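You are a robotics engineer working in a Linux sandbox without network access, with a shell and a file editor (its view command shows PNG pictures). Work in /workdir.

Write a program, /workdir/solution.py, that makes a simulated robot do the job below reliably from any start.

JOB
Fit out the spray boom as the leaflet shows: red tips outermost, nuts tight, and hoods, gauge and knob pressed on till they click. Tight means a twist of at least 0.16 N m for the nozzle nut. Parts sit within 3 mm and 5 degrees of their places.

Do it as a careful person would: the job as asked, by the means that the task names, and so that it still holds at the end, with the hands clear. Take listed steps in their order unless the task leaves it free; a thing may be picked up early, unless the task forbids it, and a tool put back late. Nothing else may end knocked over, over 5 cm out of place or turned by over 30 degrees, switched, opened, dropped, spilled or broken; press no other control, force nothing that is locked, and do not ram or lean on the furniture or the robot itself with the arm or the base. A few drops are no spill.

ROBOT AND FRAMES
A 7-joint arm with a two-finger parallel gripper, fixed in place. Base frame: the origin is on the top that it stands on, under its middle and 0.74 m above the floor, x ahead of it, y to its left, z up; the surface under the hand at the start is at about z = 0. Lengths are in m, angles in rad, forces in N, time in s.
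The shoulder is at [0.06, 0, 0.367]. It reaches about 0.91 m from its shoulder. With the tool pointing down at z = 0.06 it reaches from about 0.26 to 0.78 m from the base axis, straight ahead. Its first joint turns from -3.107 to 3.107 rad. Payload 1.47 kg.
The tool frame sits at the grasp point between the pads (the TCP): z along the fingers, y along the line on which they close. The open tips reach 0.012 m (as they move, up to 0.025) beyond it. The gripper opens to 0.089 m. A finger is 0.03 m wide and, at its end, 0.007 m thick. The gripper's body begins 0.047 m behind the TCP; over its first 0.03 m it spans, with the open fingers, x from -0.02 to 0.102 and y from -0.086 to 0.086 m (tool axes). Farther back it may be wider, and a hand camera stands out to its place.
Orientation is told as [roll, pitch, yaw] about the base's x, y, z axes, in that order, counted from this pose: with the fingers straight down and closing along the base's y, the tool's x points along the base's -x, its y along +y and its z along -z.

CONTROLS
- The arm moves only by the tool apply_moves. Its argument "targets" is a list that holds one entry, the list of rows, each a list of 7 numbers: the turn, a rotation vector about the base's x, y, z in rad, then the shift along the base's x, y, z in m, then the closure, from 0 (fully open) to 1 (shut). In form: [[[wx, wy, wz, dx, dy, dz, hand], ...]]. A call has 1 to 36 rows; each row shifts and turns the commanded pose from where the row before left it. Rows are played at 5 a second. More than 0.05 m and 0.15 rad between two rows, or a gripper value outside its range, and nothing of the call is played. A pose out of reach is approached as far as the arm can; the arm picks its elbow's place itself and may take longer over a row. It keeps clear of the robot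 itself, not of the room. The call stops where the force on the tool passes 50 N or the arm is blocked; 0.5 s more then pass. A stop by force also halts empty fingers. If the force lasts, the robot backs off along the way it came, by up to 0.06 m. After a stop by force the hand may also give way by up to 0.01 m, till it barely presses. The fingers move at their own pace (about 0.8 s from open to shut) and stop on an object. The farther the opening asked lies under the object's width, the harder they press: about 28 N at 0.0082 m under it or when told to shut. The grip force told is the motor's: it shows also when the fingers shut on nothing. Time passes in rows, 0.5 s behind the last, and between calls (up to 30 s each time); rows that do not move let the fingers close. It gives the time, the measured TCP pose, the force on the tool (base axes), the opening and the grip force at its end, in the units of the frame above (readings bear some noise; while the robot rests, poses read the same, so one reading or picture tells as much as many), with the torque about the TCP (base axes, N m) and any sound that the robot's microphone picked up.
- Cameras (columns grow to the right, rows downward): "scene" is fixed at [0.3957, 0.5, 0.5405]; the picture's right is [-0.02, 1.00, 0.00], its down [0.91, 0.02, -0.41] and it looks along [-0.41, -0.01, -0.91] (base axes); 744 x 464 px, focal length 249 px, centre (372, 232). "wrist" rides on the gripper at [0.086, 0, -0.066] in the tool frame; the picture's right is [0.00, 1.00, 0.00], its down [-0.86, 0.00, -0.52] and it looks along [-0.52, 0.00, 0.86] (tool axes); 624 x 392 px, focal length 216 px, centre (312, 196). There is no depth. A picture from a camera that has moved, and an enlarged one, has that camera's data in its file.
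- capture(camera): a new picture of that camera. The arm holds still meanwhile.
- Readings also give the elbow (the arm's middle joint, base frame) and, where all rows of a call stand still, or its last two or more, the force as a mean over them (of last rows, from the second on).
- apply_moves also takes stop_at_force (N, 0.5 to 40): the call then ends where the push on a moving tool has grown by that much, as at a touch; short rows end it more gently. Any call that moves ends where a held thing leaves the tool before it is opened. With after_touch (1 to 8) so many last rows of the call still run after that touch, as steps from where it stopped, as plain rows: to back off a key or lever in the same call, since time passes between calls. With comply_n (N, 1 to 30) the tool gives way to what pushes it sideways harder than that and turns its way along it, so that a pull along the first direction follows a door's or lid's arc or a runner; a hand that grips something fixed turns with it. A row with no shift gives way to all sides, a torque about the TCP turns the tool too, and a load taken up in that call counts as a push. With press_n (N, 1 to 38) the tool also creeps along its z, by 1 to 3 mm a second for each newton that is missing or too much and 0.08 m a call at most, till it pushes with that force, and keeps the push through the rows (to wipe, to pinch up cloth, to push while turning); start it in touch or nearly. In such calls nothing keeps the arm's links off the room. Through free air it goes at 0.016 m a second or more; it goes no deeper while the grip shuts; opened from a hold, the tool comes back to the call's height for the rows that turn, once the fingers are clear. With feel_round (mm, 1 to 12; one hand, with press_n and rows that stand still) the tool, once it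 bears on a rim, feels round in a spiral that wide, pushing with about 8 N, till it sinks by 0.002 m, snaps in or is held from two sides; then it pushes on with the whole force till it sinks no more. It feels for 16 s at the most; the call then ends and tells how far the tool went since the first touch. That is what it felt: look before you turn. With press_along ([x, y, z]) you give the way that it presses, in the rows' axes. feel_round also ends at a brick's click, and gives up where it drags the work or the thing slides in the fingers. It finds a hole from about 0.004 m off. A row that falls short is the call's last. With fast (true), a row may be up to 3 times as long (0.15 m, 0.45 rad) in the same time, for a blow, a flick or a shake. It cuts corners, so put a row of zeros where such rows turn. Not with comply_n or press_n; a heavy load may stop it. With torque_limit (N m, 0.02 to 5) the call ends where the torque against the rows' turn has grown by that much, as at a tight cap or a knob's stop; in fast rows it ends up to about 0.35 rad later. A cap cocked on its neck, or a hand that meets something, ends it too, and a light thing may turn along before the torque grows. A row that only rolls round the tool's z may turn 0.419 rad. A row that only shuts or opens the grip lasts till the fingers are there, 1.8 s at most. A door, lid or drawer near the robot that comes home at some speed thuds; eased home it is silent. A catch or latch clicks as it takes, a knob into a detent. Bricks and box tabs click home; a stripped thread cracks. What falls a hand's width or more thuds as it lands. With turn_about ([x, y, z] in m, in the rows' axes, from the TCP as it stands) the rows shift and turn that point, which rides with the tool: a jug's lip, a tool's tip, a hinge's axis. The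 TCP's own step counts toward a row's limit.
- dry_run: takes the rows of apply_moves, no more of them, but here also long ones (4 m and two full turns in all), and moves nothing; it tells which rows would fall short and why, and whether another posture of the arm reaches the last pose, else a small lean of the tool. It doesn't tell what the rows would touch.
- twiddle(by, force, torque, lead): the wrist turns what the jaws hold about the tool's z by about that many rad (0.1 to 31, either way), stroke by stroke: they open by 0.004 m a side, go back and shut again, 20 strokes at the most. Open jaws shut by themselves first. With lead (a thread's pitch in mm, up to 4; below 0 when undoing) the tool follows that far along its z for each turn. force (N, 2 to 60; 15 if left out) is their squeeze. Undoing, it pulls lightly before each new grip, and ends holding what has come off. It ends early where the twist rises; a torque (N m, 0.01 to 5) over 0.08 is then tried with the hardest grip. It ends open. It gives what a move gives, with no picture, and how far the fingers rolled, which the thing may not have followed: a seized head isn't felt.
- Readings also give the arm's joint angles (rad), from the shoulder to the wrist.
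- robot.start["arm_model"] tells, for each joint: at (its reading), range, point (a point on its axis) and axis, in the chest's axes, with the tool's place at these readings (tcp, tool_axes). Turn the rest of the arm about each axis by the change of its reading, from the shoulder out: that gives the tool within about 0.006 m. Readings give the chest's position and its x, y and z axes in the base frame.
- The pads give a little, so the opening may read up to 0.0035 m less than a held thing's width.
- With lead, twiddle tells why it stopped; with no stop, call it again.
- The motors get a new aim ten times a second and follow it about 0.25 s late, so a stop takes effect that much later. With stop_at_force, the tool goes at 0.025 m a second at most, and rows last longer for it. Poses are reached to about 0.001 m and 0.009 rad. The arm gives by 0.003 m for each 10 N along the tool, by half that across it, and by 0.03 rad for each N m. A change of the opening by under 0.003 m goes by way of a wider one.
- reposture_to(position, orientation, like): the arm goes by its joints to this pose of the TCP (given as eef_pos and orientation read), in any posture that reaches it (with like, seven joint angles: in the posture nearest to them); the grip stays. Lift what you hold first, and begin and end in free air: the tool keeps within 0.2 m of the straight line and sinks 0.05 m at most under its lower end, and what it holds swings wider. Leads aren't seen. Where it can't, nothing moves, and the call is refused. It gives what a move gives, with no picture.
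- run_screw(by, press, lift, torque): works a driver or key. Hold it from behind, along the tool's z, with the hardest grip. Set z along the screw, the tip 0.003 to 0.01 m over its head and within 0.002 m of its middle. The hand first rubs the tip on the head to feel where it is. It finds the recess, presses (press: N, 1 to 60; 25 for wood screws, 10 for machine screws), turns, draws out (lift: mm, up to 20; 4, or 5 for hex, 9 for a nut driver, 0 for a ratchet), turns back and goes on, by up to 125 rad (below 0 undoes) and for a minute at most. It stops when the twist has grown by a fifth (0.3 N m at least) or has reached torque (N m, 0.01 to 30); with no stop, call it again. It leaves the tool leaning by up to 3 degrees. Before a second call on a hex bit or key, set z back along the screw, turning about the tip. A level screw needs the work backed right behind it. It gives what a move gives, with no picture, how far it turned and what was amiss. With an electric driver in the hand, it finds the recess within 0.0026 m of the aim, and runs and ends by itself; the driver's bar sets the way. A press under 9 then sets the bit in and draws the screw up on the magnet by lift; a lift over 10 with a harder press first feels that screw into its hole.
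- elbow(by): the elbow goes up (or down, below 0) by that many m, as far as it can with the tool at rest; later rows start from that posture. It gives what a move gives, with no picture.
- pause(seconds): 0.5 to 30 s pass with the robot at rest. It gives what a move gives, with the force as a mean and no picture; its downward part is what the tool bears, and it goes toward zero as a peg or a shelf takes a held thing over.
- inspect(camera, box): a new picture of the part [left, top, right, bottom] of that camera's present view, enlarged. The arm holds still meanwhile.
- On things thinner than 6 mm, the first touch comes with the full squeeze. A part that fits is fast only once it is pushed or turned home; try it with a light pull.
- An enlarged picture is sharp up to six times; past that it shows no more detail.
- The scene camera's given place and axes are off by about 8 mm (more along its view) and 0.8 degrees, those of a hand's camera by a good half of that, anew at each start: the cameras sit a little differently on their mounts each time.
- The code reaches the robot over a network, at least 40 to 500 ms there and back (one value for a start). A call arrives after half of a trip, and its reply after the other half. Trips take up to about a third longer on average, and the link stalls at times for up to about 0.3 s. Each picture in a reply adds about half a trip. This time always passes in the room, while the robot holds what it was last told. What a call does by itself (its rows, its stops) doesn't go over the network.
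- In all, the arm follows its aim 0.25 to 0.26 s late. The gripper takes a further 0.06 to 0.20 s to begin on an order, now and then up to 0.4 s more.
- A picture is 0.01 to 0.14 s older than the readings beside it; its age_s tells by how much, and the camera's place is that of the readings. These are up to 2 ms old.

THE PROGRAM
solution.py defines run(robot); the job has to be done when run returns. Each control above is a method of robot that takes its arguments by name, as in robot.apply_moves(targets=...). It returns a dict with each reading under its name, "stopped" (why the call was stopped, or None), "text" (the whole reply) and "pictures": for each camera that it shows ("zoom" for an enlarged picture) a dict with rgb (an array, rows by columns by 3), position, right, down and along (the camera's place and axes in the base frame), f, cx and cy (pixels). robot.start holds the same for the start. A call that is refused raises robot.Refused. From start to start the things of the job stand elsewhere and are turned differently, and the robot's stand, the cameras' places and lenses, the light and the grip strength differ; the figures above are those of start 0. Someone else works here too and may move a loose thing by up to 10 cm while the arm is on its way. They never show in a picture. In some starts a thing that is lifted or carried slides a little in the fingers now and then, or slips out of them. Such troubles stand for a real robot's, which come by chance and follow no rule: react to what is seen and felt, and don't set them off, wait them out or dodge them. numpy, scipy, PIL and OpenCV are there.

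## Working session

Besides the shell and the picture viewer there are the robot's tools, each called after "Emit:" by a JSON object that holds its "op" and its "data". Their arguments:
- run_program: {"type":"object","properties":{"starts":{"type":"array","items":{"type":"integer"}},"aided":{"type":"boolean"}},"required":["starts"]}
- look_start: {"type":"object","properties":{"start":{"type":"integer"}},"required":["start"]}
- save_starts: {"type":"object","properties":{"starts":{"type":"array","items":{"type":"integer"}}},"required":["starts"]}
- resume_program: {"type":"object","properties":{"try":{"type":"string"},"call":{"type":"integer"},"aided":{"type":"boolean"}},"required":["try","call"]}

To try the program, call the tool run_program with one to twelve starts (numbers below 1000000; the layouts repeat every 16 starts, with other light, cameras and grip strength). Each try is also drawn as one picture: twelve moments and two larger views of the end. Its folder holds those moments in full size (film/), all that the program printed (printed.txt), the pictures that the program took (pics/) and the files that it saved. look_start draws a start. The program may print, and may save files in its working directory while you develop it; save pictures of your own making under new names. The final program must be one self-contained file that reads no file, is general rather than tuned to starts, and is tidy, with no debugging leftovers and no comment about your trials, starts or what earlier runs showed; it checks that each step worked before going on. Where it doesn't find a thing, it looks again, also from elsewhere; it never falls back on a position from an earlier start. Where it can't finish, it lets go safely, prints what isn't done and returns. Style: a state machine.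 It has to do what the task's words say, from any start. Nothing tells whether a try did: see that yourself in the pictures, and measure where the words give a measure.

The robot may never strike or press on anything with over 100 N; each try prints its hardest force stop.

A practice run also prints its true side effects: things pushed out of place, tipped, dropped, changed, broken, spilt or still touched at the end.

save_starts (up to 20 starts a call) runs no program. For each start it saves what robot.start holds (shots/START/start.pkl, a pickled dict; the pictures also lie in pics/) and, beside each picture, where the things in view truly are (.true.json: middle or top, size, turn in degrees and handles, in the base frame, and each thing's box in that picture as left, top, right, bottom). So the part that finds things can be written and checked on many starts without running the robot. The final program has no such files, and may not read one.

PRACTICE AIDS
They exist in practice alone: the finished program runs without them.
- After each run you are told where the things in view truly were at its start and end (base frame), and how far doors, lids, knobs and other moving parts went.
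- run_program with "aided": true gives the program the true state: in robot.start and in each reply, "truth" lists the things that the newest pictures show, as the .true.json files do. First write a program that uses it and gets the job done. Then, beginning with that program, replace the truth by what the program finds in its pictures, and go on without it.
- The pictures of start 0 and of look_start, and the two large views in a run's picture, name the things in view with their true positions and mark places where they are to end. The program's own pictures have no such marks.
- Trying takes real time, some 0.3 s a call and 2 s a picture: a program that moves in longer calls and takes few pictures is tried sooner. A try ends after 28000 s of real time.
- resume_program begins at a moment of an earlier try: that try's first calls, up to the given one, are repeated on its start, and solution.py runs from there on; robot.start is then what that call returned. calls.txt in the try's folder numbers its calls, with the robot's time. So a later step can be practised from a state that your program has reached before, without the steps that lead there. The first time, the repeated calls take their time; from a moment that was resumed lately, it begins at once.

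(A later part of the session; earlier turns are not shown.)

```bash
cd /workdir && cat src/d_eye.py src/e_find.py src/f_fit.py
```

```text
# ---------------------------------------------------------------- pictures

def camera_of(picture):
    axes = np.stack([picture["right"], picture["down"], picture["along"]], 1)
    return Pose(np.array(picture["position"], float), Rot.from_matrix(axes).as_matrix())


class View:
    """A picture with its camera; the mount's error (shift and turn, in the camera's axes) is allowed for."""

    def __init__(self, picture, told, mount_error=np.zeros(6), tool=None, gap=OPEN_GAP):
        self.told, self.tool, self.gap = told, tool, gap
        DEBUG_VIEW(self, picture)
        self.rgb = np.asarray(picture["rgb"])
        self.f = picture["f"]
        self.centre = np.array([picture["cx"], picture["cy"]]) - 0.5
        self.size = np.array(self.rgb.shape[1::-1])
        self.correct(mount_error)

    def correct(self, mount_error):
        self.camera = Pose(self.told.out(mount_error[:3]), self.told.R @ Rot.from_rotvec(mount_error[3:]).as_matrix())

    def pixels(self, points):
        seen = self.camera.into(points)
        return seen[..., :2] / np.maximum(seen[..., 2:], 0.002) * self.f + self.centre

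    def shows(self, points, border=2):
        pixels = self.pixels(points)
        return ((pixels >= border) & (pixels <= self.size - 1 - border)).all(-1)

    def rays(self, pixels):
        flat = (np.asarray(pixels) - self.centre) / self.f
        return unit(np.concatenate([flat, np.ones_like(flat[..., :1])], -1)) @ self.camera.R.T

    def at_height(self, pixels, height):
        rays = self.rays(pixels)
        return self.camera.p + rays * (height - self.camera.p[2]) / np.minimum(rays[..., 2:], -0.01)

    def behind_hand(self, points, margin):
        hand = np.concatenate([finger_boxes(self.gap), HAND_BODY[:1]])
        return boxes_hide(self.tool.into(self.camera.p), self.tool.into(points), hand, margin)

    def logs(self, blur):
        return np.log(cv2.GaussianBlur(self.rgb.astype(np.float32), (0, 0), blur) + 10)

    def sample(self, image, points, outside=0.0):
        """The image's values at a two-dimensional array of points."""
        return cv2.remap(image, self.pixels(points).astype(np.float32), None, cv2.INTER_LINEAR, borderValue=outside)


class Eye:
    """The hand camera."""

    def __init__(self, robot, arm):
        self.robot, self.arm = robot, arm
        self.whole = robot.start["pictures"]["wrist"]
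        told = camera_of(self.whole)
        self.mount = Pose(arm.pose.into(told.p), arm.pose.R.T @ told.R)
        self.mount_error = np.zeros(6)

    def tool_for(self, camera):
        axes = camera.R @ self.mount.R.T
        return Pose(camera.p - axes @ self.mount.p, axes)

    def view_of(self, picture):
        """The camera's pose is taken from the tool's, so that what is seen agrees with where the fingers go."""
        tool = self.arm.pose
        return View(picture, Pose(tool.out(self.mount.p), tool.R @ self.mount.R), self.mount_error, tool, self.arm.gap)

    def look(self):
        return self.view_of(self.robot.capture(camera="wrist")["pictures"]["wrist"])

    def look_at(self, point, radius):
        """An enlarged picture of what lies within the radius of a point."""
        seen = self.mount.into(self.arm.pose.into(point))
        half = np.array([self.whole["cx"], self.whole["cy"]])
        depth = max(seen[2], 0.03)
        share = np.clip(self.whole["f"] * radius * np.linalg.norm(seen) / depth ** 2 / half[1], 1 / 6, 1)
        if share > 0.8:
            return self.look()
        middle = np.clip(half + self.whole["f"] * seen[:2] / depth, share * half, (2 - share) * half)
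        box = np.round([*(middle - share * half), *(middle + share * half)]).astype(int).tolist()
        return self.view_of(self.robot.inspect(camera="wrist", box=box)["pictures"]["zoom"])


def table_grid(middle, half, pitch, height):
    ticks = np.arange(-round(half / pitch), round(half / pitch) + 1) * pitch
    x, y = np.meshgrid(middle[0] + ticks, middle[1] + ticks, indexing="ij")
    return np.stack([x, y, np.full_like(x, height)], -1)


def find_cradle(view, middle, half, yaws, pitch):
    """Match the wooden cradle and rack to a picture. Gives the boom's frame and how clear the match is."""
    logs = view.logs(0.8)
    wood = np.clip(logs[..., 0] - logs[..., 1], 0, 0.6)
    grid = table_grid(middle, half + 0.3, pitch, 0.015)
    plan = view.sample(wood, grid, outside=float(np.median(wood)))
    patch = table_grid((0, 0), 0.31, pitch, 0.0119)

    def mean(image, where):
        return cv2.filter2D(image, -1, (where / where.sum()).reshape(patch.shape[:2]).astype(np.float32))

    best, frame = -np.inf, None
    for yaw in yaws:
        points = Pose.on_table(0, 0, yaw).into(patch.reshape(-1, 3))
        plank, pipe = box_distance(points, PLANKS), box_distance(points, PIPE)
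        on, off = (plank < 0.001) & (pipe > 0.012), (plank > 0.004) & (plank < 0.04)
        spread = sum(mean(plan ** 2, where) - mean(plan, where) ** 2 for where in (on, off))
        match = (mean(plan, on) - mean(plan, off)) / np.sqrt(spread + 0.01)
        if match.max() > best:
            best, frame = match.max(), Pose.on_table(*grid.reshape(-1, 3)[match.argmax(), :2], yaw)
    return frame, best


def find_hole(view, expected, bore, search, pitch=0.0003):
    """The middle of a dark round hole in a level surface near the expected point, or None."""
    grid = table_grid(expected, bore / 2 + search, pitch, expected[2])
    if not view.shows(grid[::len(grid) - 1, ::len(grid) - 1]).all():
        return None
    red = view.sample(view.rgb[..., 0].astype(np.float32), grid)
    around = np.percentile(red, 70)
    dark = np.clip((0.75 * around - red) / (0.45 * around + 1), 0, 1)
    count, labels, stats, _ = cv2.connectedComponentsWithStats((dark > 0).astype(np.uint8))
    for n in range(1, count):
        left, top, width, height = stats[n, :4]
        weight = dark * (labels == n)
        diameter = 2 * pitch * np.sqrt(weight.sum() / np.pi)
        whole = min(left, top) > 0 and max(left + width, top + height) < len(grid)
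        if whole and abs(np.log(width / height)) < 0.22 and -0.0028 < diameter - bore < 0.0012:
            return np.tensordot(weight, grid, 2) / weight.sum()
    return None


def calibrate(views, boom, mount_error):
    """Fit the camera's mount and the rack's place to the rack's holes as several views show them.

    Gives the mount's error, the boom's frame and how many of the views agree with them.
    """
    x = np.r_[mount_error, boom.p[:2], np.arctan2(boom.R[1, 0], boom.R[0, 0])]
    for search, softness in ((0.012, 0.5), (0.005, 0.12)):
        sightings = []
        for view in views:
            view.correct(x[:6])
            holes = enumerate(zip(Pose.on_table(*x[6:]).out(RACK_HOLES), RACK_BORES))
            found = {n: find_hole(view, hole, bore, search) for n, (hole, bore) in holes
                     if unit(view.camera.p - hole)[2] > 0.55}
            found = {n: view.pixels(hole) for n, hole in found.items() if hole is not None}
            if found:
                sightings.append((view, list(found), np.array(list(found.values()))))

        def misses(x):
            holes = Pose.on_table(*x[6:]).out(RACK_HOLES)
            for view, _, _ in sightings:
                view.correct(x[:6])
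            return [(view.pixels(holes[numbers]) - pixels).ravel() for view, numbers, pixels in sightings]

        x = least_squares(lambda x: np.concatenate(misses(x) + [12 * x[:6]]), x,
                          loss="cauchy" if softness < 0.2 else "soft_l1", f_scale=softness, x_scale=MM).x
    agreeing = sum(len(miss) >= 6 and np.median(abs(miss)) < 0.25 for miss in misses(x))
    DEBUG("calibrate", (x * 1000).round(2), [(len(m) // 2, round(float(np.median(abs(m))), 2)) for m in misses(x)])
    for view in views:
        view.correct(x[:6])
    return x[:6], Pose.on_table(*x[6:]), agreeing


# ---------------------------------------------------------------- finding things by their colour

def table_colour(views, bench):
    """The table's colour, as logarithms; it serves as the white balance."""
    cells = bench.boom.out(table_grid((-0.1, 0.2), 0.3, 0.015, 0))
    return np.median(np.concatenate([view.sample(view.logs(2), cells)[view.shows(cells)] for view in views]), 0)


def colour_mask(view, colour, table):
    """Which pixels have one of the parts' colours."""
    logs = view.logs(0.7) - table.astype(np.float32)
    redder, yellower = logs[..., 0] - logs[..., 1], logs[..., 1] - logs[..., 2]
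    return {"red": (redder - 0.5 * np.maximum(yellower, 0) > 0.33) & (logs[..., 0] > -1.3),
            "blue": (redder + yellower < -0.65) & (yellower < -0.3),
            "green": (0.5 * yellower - redder > 0.2) & (redder < -0.1) & (yellower > -0.08),
            "yellow": yellower - 2 * abs(redder - 0.07) > 0.25,
            "white": (redder + yellower < -0.1) & (logs[..., 2] > 0.05)}[colour]


def bright_spots(view):
    blue = view.rgb[..., 2]
    around = cv2.medianBlur(np.maximum(blue, int(0.85 * np.percentile(blue, 60))), 91)
    return view.logs(0.7)[..., 2] - np.log(around + 10.0) > 0.17


def find_leaflet(views, bench):
    """The leaflet's frame, from the white sheet's lower edge and the lower part of its sides."""
    along, up = np.linspace(-0.2, 0.2, 21), np.linspace(0.01, 0.13, 10)
    edge = np.array([(0, y, 0) for y in along] + [(0, side * 0.21, z) for z in up for side in (-1, 1)])
    inward = np.array([(0, 0, 1)] * len(along) + [(0, -side, 0) for _ in up for side in (-1, 1)])
    lean = turn([0, 1, 0], LEAFLET_LEAN)
    whites = [view.logs(1) @ np.float32([-1, 0, 2]) for view in views]
    best = np.array([0.2, 0.0, 0.0])
    for steps, counts, width in (([0.007, 0.012, 0.04], [12, 22, 8], 0.012), ([0.002, 0.003, 0.01], [5, 5, 5], 0.004)):
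        ticks = [middle + step * np.arange(-count, count + 1) for middle, step, count in zip(best, steps, counts)]
        guesses = np.stack(np.meshgrid(*ticks), -1).reshape(-1, 3)
        axes = Rot.from_rotvec(guesses[:, 2:] * UP).as_matrix() @ lean
        inside, outside = (bench.boom.out((edge + side * inward) @ axes.transpose(0, 2, 1) + guesses[:, None] * [1, 1, 0])
                           for side in (width, -width))
        steps_seen, seen = 0, 0.5
        for view, white in zip(views, whites):
            shown = view.shows(inside) & view.shows(outside)
            steps_seen += shown * np.clip((view.sample(white, inside) - view.sample(white, outside)) / 0.2, -1, 1)
            seen += shown
        scores = (steps_seen / seen).mean(1)
        best = guesses[scores.argmax()]
    DEBUG("leaflet", best, scores.max())
    return Pose(bench.boom.out([*best[:2], 0]), bench.boom.R @ turn(UP, best[2])) if scores.max() > 0.3 else None


def silhouette(view, part):
    """The pixels that a part covers."""
    mask = np.zeros(view.rgb.shape[:2], np.uint8)
    for section in view.pixels(part.skin()).clip(-2000, 2000).reshape(len(part.kind.sections), -1, 2):
        cv2.fillConvexPoly(mask, cv2.convexHull((16 * section).astype(np.int32)), 1, shift=4)
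    return mask > 0


def find_parts(view, bench, table):
    """The loose parts that a picture shows from above, roughly placed."""
    def on_open_table(mask):
        points = view.at_height(np.argwhere(mask)[:, ::-1], 0.002)
        hidden = view.behind_hand(points, 2 * MM) | bench.hides(view.camera.p, points, bench.loose(), 5 * MM, wood=False)
        mask[mask] = bench.on_table(points) & ~hidden
        return mask

    def stands_out(blob):
        around = on_open_table(cv2.dilate(blob, np.ones((15, 15))) > cv2.dilate(blob, np.ones((7, 7))))
        blue = view.rgb[..., 2]
        return around.any() and np.percentile(blue[blob > 0], 80) > 1.15 * np.percentile(blue[around], 93)

    found = []
    for colour in dict.fromkeys(kind.colour for kind in KINDS):
        mask = colour_mask(view, colour, table) & (colour != "white" or bright_spots(view))
        mask = on_open_table(mask).astype(np.uint8)
        mask = cv2.morphologyEx(mask, cv2.MORPH_CLOSE, np.ones((3, 3)))
        for contour in cv2.findContours(mask, cv2.RETR_EXTERNAL, cv2.CHAIN_APPROX_SIMPLE)[0]:
            if cv2.contourArea(contour) > 6:
                blob = cv2.drawContours(np.zeros_like(mask), [contour], 0, 1, cv2.FILLED)
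                if colour != "white" or stands_out(blob):
                    found += parts_in_blob(view, np.argwhere(blob)[:, ::-1], [k for k in KINDS if k.colour == colour])
    glints = [part for part in found for other in found if part.kind is STRAINER and other.kind is not STRAINER
              and np.linalg.norm(other.middle - part.middle) < other.kind.span + 2 * MM]
    return [part for part in found if part not in glints]


def parts_in_blob(view, pixels, kinds):
    """Tell from a patch of colour how many parts it is, and whether the small or the large kind."""
    ray = view.at_height(pixels.mean(0), 0.02) - view.camera.p
    area = len(pixels) * (ray @ view.camera.R[:, 2]) ** 3 / np.linalg.norm(ray) / view.f ** 2
    kind = kinds[-1] if area > 480 * MM ** 2 else kinds[0]
    height = kind.height * (0.95 if kind.colour == "white" else 0.55)

    def part_at(pixels):
        return Part(kind, view.at_height(pixels.mean(0), height) + (kind.height / 2 - height) * UP)

    share = len(pixels) / max(silhouette(view, part_at(pixels)).sum(), 1)
    cut_off = pixels.min() == 0 or (pixels == view.size - 1).any()
    if unit(ray)[2] > -0.62 or cut_off or not (0.1 if kind is STRAINER else 0.25) < share < 3.5:
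        return []
    longest = np.linalg.eigh(np.cov(pixels.T))[1][:, 1]
    return [part_at(piece) for piece in np.array_split(pixels[np.argsort(pixels @ longest)], max(1, int(share + 0.35)))]


# ---------------------------------------------------------------- measuring a part by its edges

def outline(part, eye):
    """Points on those edges of a part that face the eye, and the edges' directions there."""
    kind, foot, axis = part.kind, part.at(0), part.axis
    rise = (eye - foot) @ axis
    aside = eye - foot - rise * axis + 1e-9
    first = unit(aside)
    second = np.cross(axis, first)
    step = kind.span / 12
    points, directions = [], []
    for height, radius in kind.rims:
        angles = np.linspace(0, 2 * np.pi, max(24, int(2 * np.pi * radius / step)), endpoint=False)[:, None]
        points.append(foot + height * axis + radius * (np.cos(angles) * first + np.sin(angles) * second))
        directions.append(np.cos(angles) * second - np.sin(angles) * first)
    for z0, r0, z1, r1 in kind.sections:
        slope = (r1 - r0) / (z1 - z0)
        cosine = (r0 + slope * (rise - z0)) / np.linalg.norm(aside)
        for side in (-1, 1) if abs(cosine) < 0.9 else ():
            radial = cosine * first + side * np.sqrt(1 - cosine ** 2) * second
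            heights = np.arange(0.8 * step, z1 - z0 - step / 2, step)[:, None]
            points.append(foot + z0 * axis + r0 * radial + heights * (axis + slope * radial))
            directions.append(np.tile(unit(axis + slope * radial), (len(heights), 1)))
    points, directions = np.vstack(points), np.vstack(directions)
    surface = points - np.minimum(part.distance(points), 0)[:, None] * axis
    sight = surface[:, None] + unit(eye - points)[:, None] * np.geomspace(0.6 * MM, 2 * kind.span, 18)[:, None]
    clear = part.distance(sight.reshape(-1, 3)).reshape(len(points), -1).min(1) > -0.03 * MM
    return points[clear], directions[clear]


class Edges:
    """The edges in a close picture."""

    def __init__(self, view, bench, without):
        self.view, self.bench, self.without = view, bench, without
        image = np.log(cv2.GaussianBlur(view.rgb.astype(np.float32), (0, 0), 1.1) + 25)
        self.slopes = [cv2.Sobel(image, cv2.CV_32F, x, 1 - x, scale=1 / 8) for x in (1, 0)]
        x, y = self.slopes
        grain = np.stack([(x * x - y * y).sum(2), 2 * (x * y).sum(2)], 2) / ((x * x + y * y).sum(2) + 0.03 ** 2)[..., None]
        self.grain = cv2.GaussianBlur(grain, (0, 0), 3) - 0.7 * cv2.GaussianBlur(grain, (0, 0), 9)

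    def normals(self, points, directions):
        """The directions square to the edges, in space and in the picture."""
        along = unit(self.view.pixels(points + 0.1 * MM * directions) - self.view.pixels(points) + 1e-9)
        return unit(np.cross(directions, points - self.view.camera.p) + 1e-12), along[:, ::-1] * [1, -1]

    def sweep(self, part, shifts):
        """How well the part's outline lies on edges, for each of many shifts."""
        points, directions = outline(part, self.view.camera.p)
        x, y = self.normals(points, directions)[1].T
        moves = self.view.pixels(part.middle + shifts) - self.view.pixels(part.middle)
        places = self.view.pixels(points).astype(np.float32) + moves.astype(np.float32)[:, None]
        grain = cv2.remap(self.grain, places, None, cv2.INTER_LINEAR).reshape(len(shifts), -1)
        return grain @ np.stack([x * x - y * y, 2 * x * y], 1).astype(np.float32).ravel() / len(points)

    def match(self, part, reach):
        """For each point of the outline that shows: its normal, the way to the nearest edge, and that edge's worth."""
        view = self.view
        points, directions = outline(part, view.camera.p)
        lifted = points + 4 * MM * unit(view.camera.p - points)
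        shown = view.shows(points) & ~view.behind_hand(points, 0) & ~self.bench.hides(view.camera.p, lifted, self.without)
        if shown.mean() > 0.25:
            points, directions = points[shown], directions[shown]
        normals, flat = self.normals(points, directions)
        offsets = np.linspace(-2.5 * reach, 2.5 * reach, 41)
        x, y = (view.sample(slope, points[:, None] + offsets[:, None] * normals[:, None]) for slope in self.slopes)
        nx, ny = flat.T[:, :, None, None]
        strength = np.maximum(np.linalg.norm(x * nx + y * ny, axis=2) - 1.5 * np.linalg.norm(x * ny - y * nx, axis=2), 0)
        peak = (strength[:, 1:-1] >= strength[:, :-2]) & (strength[:, 1:-1] > strength[:, 2:])
        worth = (strength ** 2 / (strength ** 2 + 0.022 ** 2) * np.exp(-0.5 * (offsets / reach) ** 2))[:, 1:-1] * peak
        return points, normals, offsets[1 + worth.argmax(1)], worth.max(1)


def refine(edges, guess, freedom):
    """Move a guessed part onto the edges of the pictures. Gives the part and its score, from 0 to 1.

    The rows of freedom are the shifts and turns (m, rad) by which the guess may well be wrong.
    """
    part, amounts = guess, np.zeros(len(freedom))
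    for reach in guess.kind.roughness + guess.kind.span * np.array([0.08, 0.06, 0.04, 0.02, 0.01, 0, 0, 0]):
        points, normals, offsets, worth = map(np.concatenate, zip(*(e.match(part, reach) for e in edges)))
        slopes = np.hstack([normals, np.cross(points - part.middle, normals)]) @ freedom.T
        weighted = slopes.T * worth ** 2 / (1.5 * reach) ** 2
        amounts += np.linalg.solve(weighted @ slopes + np.eye(len(freedom)), weighted @ offsets - amounts)
        shift, spin = (amounts @ freedom).reshape(2, 3)
        part = Part(guess.kind, guess.middle + shift, Rot.from_rotvec(spin).apply(guess.axis))
    return part, worth.mean()


def freedom(sideways, upward, tilt):
    return np.diag([sideways * MM, sideways * MM, upward * MM, tilt, tilt, tilt])


def measure(edges, guesses, spread, leeway, keep=3):
    """Slide each guess over the table by up to the spread, refine the most likely ones, and give the best."""
    ranked = []
    for guess in guesses:
        shifts = table_grid((0, 0), spread, guess.kind.span / 18, 0).reshape(-1, 3)
        scores = sum(e.sweep(guess, shifts) for e in edges)
        ranked.append((scores.max(), Part(guess.kind, guess.middle + shifts[scores.argmax()], guess.axis)))
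    ranked.sort(key=lambda entry: -entry[0])
    return max((refine(edges, guess, leeway) for _, guess in ranked[:keep]), key=lambda fit: fit[1])


def resting_guesses(kind, place, floors, tilts):
    """The ways in which a part of this kind may lie at a place."""
    for floor in floors:
        for tilt in tilts:
            middle = np.array([*place[:2], floor + kind.resting_height(tilt)])
            for bearing in np.linspace(0, 2 * np.pi, max(1, round(28 * np.sin(tilt))), endpoint=False):
                yield Part(kind, middle, np.cos(tilt) * UP + np.sin(tilt) * level(bearing))
```

```bash
cd /workdir && cat src/g_move.py src/h_scout.py src/i_plan.py
```

```text
# ---------------------------------------------------------------- planning the arm's way

LINK_RADIUS = 0.05
AWKWARDNESS = np.array([0, 0, 0.6, 0, 0.4, 0, 0.1])     # for each joint, of one rad out of its middle
BODY_SKIN = np.vstack([box_skin(box, 0.035) for box in HAND_BODY])


def hand_points(gap, load=None):
    return np.vstack([BODY_SKIN, *map(box_corners, finger_boxes(gap)), *([load.skin()[::2]] if load else [])])


class Pilot:
    """Takes the hand from place to place, clear of what stands on the bench."""

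    def __init__(self, arm, eye, bench, kinematics):
        self.arm, self.eye, self.bench, self.kinematics = arm, eye, bench, kinematics

    def room(self, points, without=()):
        """The least distance of these points from the table and the things on it."""
        return min(self.bench.distance(points, without).min(), points[:, 2].min())

    def arm_room(self, joints, without=()):
        """The least distance of the arm from the bench, and of the hand from the upper arm."""
        hand, forearm, upper_arm = self.kinematics.links(joints)
        from_itself = np.linalg.norm(np.vstack([hand, forearm[:2]])[:, None] - upper_arm, axis=2).min() - 0.07
        from_bench = self.bench.distance(np.vstack([forearm, upper_arm[3:]]), without, 0.1).min()
        return min(from_bench, forearm[:, 2].min(), from_itself) - LINK_RADIUS

    def way_is_clear(self, start, end, hand):
        """Whether the arm and these points of the hand keep their room between two sets of joint angles."""
        postures = np.linspace(start, end, 3 + int(abs(end - start) @ [14, 14, 8, 10, 5, 5, 2]))
        tcps, tools, _, _ = self.kinematics.forward(postures)

        def room(n):
            return min(self.room(Pose(tcps[n], tools[n]).out(hand)), self.arm_room(postures[n]))

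        first, last = room(0), room(-1)
        needed = min(0.022, 0.7 * first, 0.7 * last, first - MM)
        return last > needed and all(room(n) > needed for n in range(1, len(postures) - 1))

    def swing(self, goal, joints):
        """Go to a pose by the joints or, if that is refused, by straight moves along the same way."""
        if not self.arm.swing(goal, joints):
            postures = np.linspace(self.arm.joints, joints, 2 + int(abs(joints - self.arm.joints).max() / 0.4))
            tcps, tools, _, _ = self.kinematics.forward(postures)
            for pose in [*map(Pose, tcps[1:-1], tools[1:-1]), goal]:
                self.arm.line(pose, step=0.03)

    def above(self, pose, joints):
        """Higher poses, straight above and at an easy distance from the shoulder, each with its joints."""
        foot = self.kinematics.points[0] * [1, 1, 0]
        offset = pose.p * [1, 1, 0] - foot
        upright = Rot.align_vectors([-UP], [pose.R[:, 2]])[0].as_matrix() @ pose.R
        poses = [pose.shifted(shift) for shift in (0.04 * UP, 0.1 * UP, 0.02 * unit(offset) - 0.06 * pose.R[:, 2])]
        for height, nearest, farthest in ((0.18, 0.22, 0.7), (0.25, 0.3, 0.6), (0.32, 0.36, 0.42), (0.45, 0.45, 0.52)):
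            place = foot + np.clip(np.linalg.norm(offset), nearest, farthest) * unit(offset) + max(height, pose.p[2]) * UP
            poses.append(Pose(place, pose.R if height < 0.3 else upright))
        postures, reached = self.kinematics.solve(poses, joints)
        return [(pose, posture) for pose, posture, use in zip(poses, postures, reached) if use]

    def route(self, start, end, hand):
        """The shortest clear chain of poses with their joints from one to another, by way of higher ones."""
        if self.way_is_clear(start[1], end[1], hand):
            return [end]
        stops = [start, end, *self.above(*start), *self.above(*end)]
        postures = np.array([joints for _, joints in stops])
        apart = abs(postures[:, None] - postures).max(2) + 0.3
        frontier, reached = [(apart[0, n] + apart[n, 1], apart[0, n], [0, n]) for n in range(2, len(stops))], {0}
        frontier.sort()
        while frontier:
            _, length, chain = heappop(frontier)
            before, last = chain[-2:]
            if last not in reached and self.way_is_clear(postures[before], postures[last], hand):
                if last == 1:
                    return [stops[n] for n in chain[1:]]
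                reached.add(last)
                for n in range(len(stops)):
                    heappush(frontier, (length + apart[last, n] + apart[n, 1] * (n != 1), length + apart[last, n], [*chain, n]))
        return []

    def can_leave(self, pose, joints, gap):
        """Whether there is a clear way from a pose up into free air."""
        return any(self.route((pose, joints), high, hand_points(gap)) for high in self.above(pose, joints)[-2:])

    def travel(self, goal, joints, load=None):
        route = self.route((self.arm.pose, self.arm.joints), (goal, joints), hand_points(self.arm.gap, load))
        if not route:
            raise Unable("no clear way for the arm")
        for stop in route:
            self.swing(*stop)

    def point_camera(self, place, target, roll=None):
        """Bring the camera to a place, looking at the target; roll is the last joint's preferred angle."""
        along = unit(target - place)
        axes = np.stack([*across(along), along], 1)
        poses = [self.eye.tool_for(Pose(place, axes @ turn(UP, spin) @ turn([1, 0, 0], nod)))
                 for spin in np.radians(np.arange(0, 360, 20)) for nod in (0, -0.3)]
        joints, reached = self.kinematics.solve(poses)
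        costs = abs(joints) @ AWKWARDNESS + (0.4 * abs(joints - self.arm.joints).max(1) + 0.4 * abs(joints[:, 6])
                                             if roll is None else 3 * abs(joints[:, 6] - roll))
        hand = hand_points(self.arm.gap)
        usable = (n for n in np.argsort(costs)
                  if reached[n] and min(self.room(poses[n].out(hand)), self.arm_room(joints[n])) > 0.025)
        for n in islice(usable, 2):
            try:
                self.travel(poses[n], joints[n])
                self.arm.line(poses[n])
                return True
            except Unable as trouble:
                DEBUG("point_camera", trouble, self.arm.joints, joints[n])
                continue
        return False

    def watch(self, part, distance, slants, unlike=()):
        """Bring the camera to where it sees a part well, from another side than the given places."""
        skin = part.skin()[::3] + 2 * MM * UP
        camera = self.arm.pose.out(self.eye.mount.p)
        options = []
        for rank, slant in enumerate(slants):
            for bearing in np.radians(np.arange(0, 360, 30 if slant else 360)):
                way = np.cos(slant) * UP + np.sin(slant) * level(bearing)
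                place = part.middle + distance * way
                hidden = self.bench.hides(place, skin, [part]).mean()
                if hidden < 0.55 and all(angle_between(way, unit(other - part.middle)) > 0.5 for other in unlike):
                    options.append((rank + 8 * hidden + np.linalg.norm(place - camera), place))
        return any(self.point_camera(place, part.middle) for _, place in sorted(options, key=lambda option: option[0]))


# ---------------------------------------------------------------- looking round

GOOD_FIT = 0.62
FAIR_FIT = 0.48
STANDING = freedom(3, 0.01, 1e-4)


class Scout:
    """Moves the camera about and keeps the knowledge of the bench up to date."""

    def __init__(self, eye, pilot, bench):
        self.eye, self.pilot, self.bench = eye, pilot, bench
        self.views = []
        self.table = None

    def look_from(self, place, target, roll=None):
        """A list with the picture from a place given in the boom's frame; empty if it is out of reach."""
        boom = self.bench.boom
        return [self.eye.look()] if self.pilot.point_camera(boom.out(place), boom.out(target), roll) else []

    def overviews(self, scene):
        yield View(scene, camera_of(scene))
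        for bearing in (0, 0.9, -0.9, 1.8, -1.8):
            if self.pilot.point_camera(0.42 * level(bearing) + 0.46 * UP, 0.36 * level(bearing)):
                yield self.eye.look()

    def find_boom(self, scene):
        """Guess the cradle's place from an overview, and confirm it from straight above."""
        for overview in self.overviews(scene):
            guess, _ = find_cradle(overview, (0.1, 0), 0.6, np.radians(np.arange(0, 360, 5)), 0.008)
            self.bench.place_boom(guess)
            for view in self.look_from([-0.02, 0.04, 0.4], [-0.02, 0.04, 0]):
                frame, clearness = find_cradle(view, guess.p, 0.07, guess.yaw + np.radians(np.arange(-6, 7)), 0.003)
                DEBUG("cradle", frame.p, frame.yaw, clearness)
                if clearness > 0.6:
                    self.bench.place_boom(frame)
                    self.views = [view]
                    return True
            self.bench.boom, self.bench.parts = None, []
        return False

    def calibrate(self):
        """Fit the camera's mount to all views so far; gives the number of views that agree."""
        self.eye.mount_error, frame, agreeing = calibrate(self.views, self.bench.boom, self.eye.mount_error)
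        self.bench.place_boom(frame)
        return agreeing

    def plainly_shown(self, view, points, without=()):
        """Which points a picture shows steeply from above, with nothing in front of them."""
        return (view.shows(points, 20) & (unit(view.camera.p - points)[:, 2] > 0.75) & ~view.behind_hand(points, 8 * MM)
                & ~self.bench.hides(view.camera.p, points, without))

    def take_stock(self, view):
        """Bring the list of loose parts up to date with a picture."""
        unmatched = self.bench.loose()
        for seen in find_parts(view, self.bench, self.table):
            sight = unit(seen.middle - view.camera.p)
            misses = {known: np.linalg.norm(np.cross(known.middle - seen.middle, sight))
                      for known in self.bench.loose() if known.kind.colour == seen.kind.colour}
            known = min(misses, key=misses.get, default=None)
            if known is None or misses[known] > max(known.kind.span, seen.kind.span) + 5 * MM:
                self.bench.parts.append(seen)
                continue
            unmatched = [part for part in unmatched if part is not known]
            plain = self.plainly_shown(view, seen.skin() + 2 * MM * UP, [known]).mean() > 0.9
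            if (plain or seen.kind.span > known.kind.span) and (not known.measured or misses[known] > 0.6 * known.kind.span):
                known.become(seen, measured=False)
        for part in unmatched:
            if self.plainly_shown(view, part.skin() + 2 * MM * UP, [part]).all() and not part.measured:
                self.bench.parts.remove(part)

    def search(self, near, enough, height=0.33, seen_already=()):
        """Look over the table, outward from a place, till enough(distance of the nearest unseen spot) holds."""
        bench = self.bench
        cells = bench.boom.out(table_grid((0, 0), 0.68, 0.02, 0.02).reshape(-1, 3))
        cells = cells[bench.on_table(cells) & (bench.distance(cells, bench.loose()) > 0.006)
                      & (np.linalg.norm(cells, axis=1) < 0.9)]
        for view in seen_already:
            self.take_stock(view)
            cells = cells[~self.plainly_shown(view, cells, bench.loose())]
        while len(cells) and not enough(np.linalg.norm(cells - near, axis=1).min()):
            first = cells[np.linalg.norm(cells - near, axis=1).argmin()]
            around = cells[np.linalg.norm(cells - first, axis=1) < 0.45 * height]
            target = around[np.linalg.norm(around - around.mean(0), axis=1).argmin()]
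            if self.pilot.watch(Part(RED_TIP, target), height, (0, 0.35, 0.6)):
                view = self.eye.look()
                self.take_stock(view)
                self.views.append(view)
                cells = cells[~self.plainly_shown(view, cells, bench.loose())]
            cells = cells[np.linalg.norm(cells - target, axis=1) > 0.05]
            DEBUG("search", bench.boom.into(target), len(cells), [len(bench.loose(k)) for k in KINDS])

    def edges_of(self, part):
        return Edges(self.eye.look_at(part.middle, part.kind.span + 0.015), self.bench, [part])

    def from_two_sides(self, part, first=()):
        """Close pictures of a part from above and from aside; the first may be there already."""
        edges = list(first)
        for slants in ((0, 0.3, 0.55), (0.6, 0.8, 0.4))[len(edges):]:
            if self.pilot.watch(part, 0.21, slants, [e.view.camera.p for e in edges]):
                edges.append(self.edges_of(part))
        if not edges:
            raise Unable("no place to look from")
        return edges

    def best_fit(self, edges, guesses, spread, leeway, keep=3):
        """The best fitting guess and its score, which is lowered where the part's colour is missing."""
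        fit, score = measure(edges, guesses, spread, leeway, keep)
        if isinstance(fit.kind, Kind):
            shares = [colour_mask(e.view, fit.kind.colour, self.table)[silhouette(e.view, fit)] for e in edges]
            score *= min(1, max(share.sum() / max(len(share), 1) for share in shares) / 0.25)
        DEBUG("fit", getattr(fit.kind, "name", "post"), len(edges), fit.middle, score, DEBUG_TRUTH(fit))
        DEBUG_KEEP("fit", fit, edges, score)
        return fit, score

    def study(self, part):
        """Measure how a loose part stands or lies; tells whether it is there."""
        if not self.pilot.watch(part, 0.21, (0, 0.3, 0.55, 0.8)):
            raise Unable("no place to look from")
        self.take_stock(self.eye.look())
        if part not in self.bench.parts:
            return False
        edges = self.from_two_sides(part, [self.edges_of(part)])
        floors = self.bench.floors(part)
        fit, score = self.best_fit(edges, resting_guesses(part.kind, part.middle, floors[:3:2], [0]), 0.014, STANDING)
        for kind in sorted((kind for kind in KINDS if kind.colour == part.kind.colour), key=lambda kind: kind is not part.kind):
            if score < (GOOD_FIT if kind is part.kind else FAIR_FIT):
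                guesses = resting_guesses(kind, part.middle, floors, [0, *kind.tilts])
                fit, score = max((fit, score), self.best_fit(edges, guesses, 0.014, freedom(3, 2, 0.15), 8),
                                 key=lambda found: found[1] - 0.05 * (found[0].tilt > 0.01))
        if score > FAIR_FIT:
            part.become(fit, measured=fit.kind is part.kind)
        return score > FAIR_FIT

    def study_on_seat(self, part):
        """Measure how a part sits or is perched on its seat; tells whether it is there."""
        kind, place = part.kind, self.bench.seat(part.seat)
        guesses = resting_guesses(kind, place, np.arange(kind.home, 0.083, 0.005), [0, 0.3, 0.6])
        fit, score = self.best_fit(self.from_two_sides(part), guesses, 0.008, freedom(3, 3, 0.15), 8)
        if score > FAIR_FIT:
            part.become(fit)
        return score > FAIR_FIT

    def confirm(self, part, leeway, others=()):
        """Measure a part anew from where the camera is; tells whether it is as thought, or like one of the others."""
        fit, score = self.best_fit([self.edges_of(part)], [part, *others], 0.003, leeway)
        if score > FAIR_FIT:
            part.become(fit)
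        return score > FAIR_FIT

    def measure_seat(self, seat, edges, leeway=STANDING):
        """Correct a seat's place by the uppermost thing on it."""
        top = self.bench.stack(seat)[-1]
        fit, score = self.best_fit(edges, [top], 0.002, leeway)
        DEBUG("seat", seat, (fit.middle - top.middle) * 1000)
        if score > FAIR_FIT:
            self.bench.shift_seat(seat, fit.middle - top.middle)
        return score > FAIR_FIT


# ---------------------------------------------------------------- planning grips

HOVER = 0.05
SLANTS = np.radians(np.arange(-174, 181, 6))
ASKEW = np.radians(12)      # a part that is only pushed in finds its seat at this tilt
LEAN_COST = 1.2


@dataclass
class Hold:
    """A way to have a part between the fingers."""
    part: Part          # in the tool frame
    width: float
    cost: float = 0.0
    askew: float = 0.0  # the tilt at which the part is to go into its seat

    def squared(self):
        """The hold to go by at the goal."""
        kind, axis = self.part.kind, turn([0, 1, 0], self.askew) @ self.part.axis
        middle = self.part.at(0) + (kind.height / 2 - kind.radius * abs(self.askew)) * axis
        return Hold(Part(kind, middle, axis), self.width)


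@dataclass
class Stance:
    """Where the hand takes or leaves a part, and how far it is open there."""
    pose: Pose
    opening: float
    way: list           # the shifts by which the hand leaves
    cost: float


@cache
def holds(kind, band, slant):
    """The sound holds on one of a kind's bands with its axis at this slant to the fingers, the best first."""
    if band is None:
        return end_holds(kind, slant)
    low, high, width = kind.bands[band]
    axis = np.array([np.sin(slant), 0, -np.cos(slant)])
    end = finger_reach(width)
    contact = np.linspace(low, high, 19)[:, None] * axis
    rings = np.vstack([np.linspace(*section.reshape(2, 2), 8) for section in kind.sections])
    flanges = ring_points(np.zeros(3), axis, rings, 90).reshape(-1, 3)
    flanges = flanges[flanges[:, 1] > width / 2 + 0.4 * MM]

    def inset(points):
        return np.minimum(PAD_HALF_WIDTH - abs(points[:, 0]), end - points[:, 2])

    found = []
    for aside in (0, 6, -6, 11, -11, 14, -14):
        sound = []
        for depth in np.arange(-4, 14, 0.5):
            foot = np.array([aside * MM, 0, end - depth * MM]) - contact.mean(0)
            gripped = np.clip(inset(foot + contact) / (0.1 * width), 0, 1).mean() * (high - low)
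            if gripped > MM + 0.08 * width and (inset(foot + flanges) < -1.2 * MM).all():
                cost = 2 * max(0, 1 - gripped / min(high - low, 0.012)) + 0.04 * abs(aside) + 0.01 * depth
                sound.append(Hold(Part(kind, foot + kind.height / 2 * axis, axis), width, cost))
        if sound:
            best = np.argmin([hold.cost for hold in sound])
            found += [sound[n] for n in sorted({0, best // 2, best})]
    return sorted(found, key=lambda hold: hold.cost)


def end_holds(kind, slant):
    """Holds on a part's two ends, for getting it away from a wall that it lies along."""
    axis = np.array([0, np.sin(slant), -np.cos(slant)])
    if abs(axis[1]) < 0.95 or np.ptp(Part(kind, np.zeros(3), axis).skin()[:, 1]) > kind.height + 1.5 * MM:
        return []
    return [Hold(Part(kind, np.array([aside * MM, 0, finger_reach(kind.height) - depth * kind.radius]), axis),
                 kind.height, 2.5 + 0.08 * abs(aside) - depth)
            for aside in (0, 6, -6, 11, -11) for depth in (0.5, 0.3)]


@cache
def hand_skins(gap):
    """Points on the hand, from the finger ends back, each lot with the room that it needs and the room that is ample."""
    fingers = finger_boxes(gap)
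    return [(np.vstack([box_skin(box, pitch * MM) for box in solid]), least * MM, ample * MM)
            for solid, pitch, least, ample in ((fingers[:2], 4, 1.4, 6), (fingers[2:], 8, 1, 10), (HAND_BODY, 12, 2.5, 16))]


def way_out(axes, seated):
    """The shifts that leave a part: as steeply up as open fingers can, and from the table then back along the hand."""
    steep = unit(UP - axes[2, 1] * axes[:, 1])
    return [HOVER * steep] if seated or axes[2, 2] < -0.99 else [0.3 * HOVER * steep, -0.7 * HOVER * axes[:, 2]]


def tool_round(part, held, spin):
    """The tool's axes that bring a held part's axis onto a given part's, spun about it."""
    return np.stack([*across(part.axis), part.axis], 1) @ turn(UP, spin) @ np.stack([*across(held.axis), held.axis])


class Planner:
    """Chooses how to hold a part, so that it can be both taken where it is and left where it is to go."""

    def __init__(self, pilot):
        self.pilot, self.bench, self.kinematics = pilot, pilot.bench, pilot.kinematics
        self.failed = []    # tool poses at which something went wrong

    def postures(self, part, held):
        """The tool's axes at which the arm reaches a part, each with the joints there and above and the cost."""
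        axes = [tool_round(part, held, spin) for spin in np.radians(np.arange(0, 360, 4.5))]
        poses = [Pose(part.middle - R @ held.middle, R) for R in axes if R[2, 2] < 0.05 and abs(R[2, 1]) < 0.6]
        if not poses:
            return []
        joints, reached = self.kinematics.solve(poses + [pose.shifted(sum(way_out(pose.R, part.seat))) for pose in poses])
        low, high = np.split(joints, 2)
        usable = reached.reshape(2, -1).all(0) & (abs(high - low).max(1) < 0.7)
        leans = np.array([angle_between(pose.R[:, 2], -UP) for pose in poses])
        costs = abs(low) @ AWKWARDNESS + LEAN_COST * leans + 1 - np.cos(leans) + [2 * abs(pose.R[2, 1]) for pose in poses]
        return [(poses[n].R, (low[n], high[n]), costs[n]) for n in np.argsort(costs) if usable[n]]

    def spare_room(self, pose, gap, without):
        """How much room the hand has: 0 where it has the least that it needs, 1 where it has ample."""
        skins = [(pose.out(skin), least, ample) for skin, least, ample in hand_skins(round(gap, 3))]
        spare = min(1, *((skin[:, 2].min() - least) / (0.6 * ample - least) for skin, least, ample in skins))
        for skin, least, ample in skins:
            if spare > 0:
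                spare = min(spare, (self.bench.distance(skin, without, 0.02).min() - least) / (ample - least))
        return spare

    def stance(self, part, hold, postures=None):
        """The best stance for having a part, held in this way, at its pose; None if there is none."""
        best = None
        for R, joints, cost in self.postures(part, hold.part) if postures is None else postures:
            if best and cost > best.cost:
                break
            pose = Pose(part.middle - R @ hold.part.middle, R)
            cost += 1.5 * sum(np.linalg.norm(pose.p - other.p) < 0.04 and np.trace(R.T @ other.R) > 2.8
                              for other in self.failed)
            options = []
            for play, risk in ((0.012, 0), (0.006, 0.5)):
                spare = self.spare_room(pose, hold.width + play, [part])
                if spare > 0:
                    options.append((risk + (1 - spare) + 1.5 * (1 - spare) ** 4, hold.width + play))
                if spare == 1:
                    break
            if not options or min(self.pilot.arm_room(q, [part]) for q in joints) < 0.008:
                continue
            risk, opening = min(options)
            way = way_out(R, part.seat)
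            above = pose.shifted(sum(way))
            cost += risk + self.bench.hides(above.out(self.pilot.eye.mount.p), part.skin()[::4] + 2 * MM * UP,
                                            [part, *self.bench.stack(part.seat or "")]).mean()
            if ((best is None or cost < best.cost)
                    and all(self.spare_room(pose.shifted(shift), opening, [part]) > 0 for shift in (way[0] / 2, way[0], sum(way)))
                    and self.pilot.can_leave(above, joints[1], opening)):
                best = Stance(pose, opening, way, cost)
        return best

    def resting_places(self, part):
        """Poses on open table at which a part can be left: upright, or else lying with its top toward the robot."""
        bench, foot = self.bench, self.kinematics.points[0] * [1, 1, 0]
        spots = bench.boom.out(table_grid((0, 0), 0.6, 0.03, 0).reshape(-1, 3))
        spots = spots[(box_distance(bench.boom.into(spots), TABLE) < -0.07)
                      & (abs(np.linalg.norm(spots - foot, axis=1) - 0.5) < 0.17)]
        for tilt in dict.fromkeys((0, part.kind.tilts[0], np.pi / 2)):
            options = []
            for swerve in (-1.2, -0.6, 0.6, 1.2) if tilt else (0,):
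                ways = unit(foot - spots) @ turn(UP, swerve)
                room = np.min([bench.distance(spots + along * np.sin(tilt) * ways + 0.01 * UP, [part], 0.1)
                               for along in (0, 0.06, 0.12, 0.18)], 0)
                merit = room - 0.03 * np.linalg.norm(spots - part.middle, axis=1)
                options += [(merit[n], spots[n], ways[n]) for n in np.flatnonzero(room > part.kind.span + 0.015)]
            options.sort(key=lambda option: -option[0])
            for _, spot, way in options[:20:5]:
                yield Part(part.kind, spot + part.kind.resting_height(tilt) * UP, np.cos(tilt) * UP + np.sin(tilt) * way)

    def plan(self, part, goal):
        """The hold and the stance for picking that best get a part to its goal; None if there are none."""
        kind = part.kind
        bands = [0] if goal.seat else [*range(len(kind.bands)), None]
        askews = [0, ASKEW] if goal.seat and kind.fitting == "push" else [0]
        ways = [(LEAN_COST * (abs(abs(slant) - part.tilt) + abs(abs(slant) - askew - goal.tilt)), slant, band, askew)
                for slant, band, askew in product(SLANTS, bands, askews) if abs(slant) >= askew]
        best, least = None, np.inf
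        for leaning, slant, band, askew in sorted(ways, key=lambda way: way[0]):
            options = [Hold(hold.part, hold.width, hold.cost + 6 * askew, np.sign(slant) * askew)
                       for hold in holds(kind, band, slant) if leaning + hold.cost + 6 * askew + 0.3 < least]
            picks = options and self.postures(part, options[0].part)
            places = picks and self.postures(goal, options[0].squared().part)
            for hold in options if places else ():
                pick = leaning + hold.cost + 0.3 < least and self.stance(part, hold, picks)
                place = pick and self.stance(goal, hold.squared(), places)
                if place and (cost := hold.cost + pick.cost + place.cost) < least:
                    best, least = (hold, pick), cost
        DEBUG("plan", kind.name, least)
        return best

    def possible_without(self, absent, part, goals):
        everything = self.bench.parts
        self.bench.parts = [thing for thing in everything if thing not in absent]
        possible = any(self.plan(part, goal) for goal in goals)
        self.bench.parts = everything
        return possible

    def leads_on(self, part, rest, goals):
        """Whether the part could be taken from a resting place to one of the goals."""
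        return self.possible_without([part], rest, goals)

    def in_the_way(self, part, goals):
        """The loose part, if any, that has to be moved first: nearer ones are left out till there is a plan."""
        others = sorted(self.bench.loose(), key=lambda other: np.linalg.norm(other.middle - part.middle))[1:5]
        if not self.possible_without(others, part, goals):
            return []
        return [next(other for n, other in enumerate(others, 1) if self.possible_without(others[:n], part, goals))]
```

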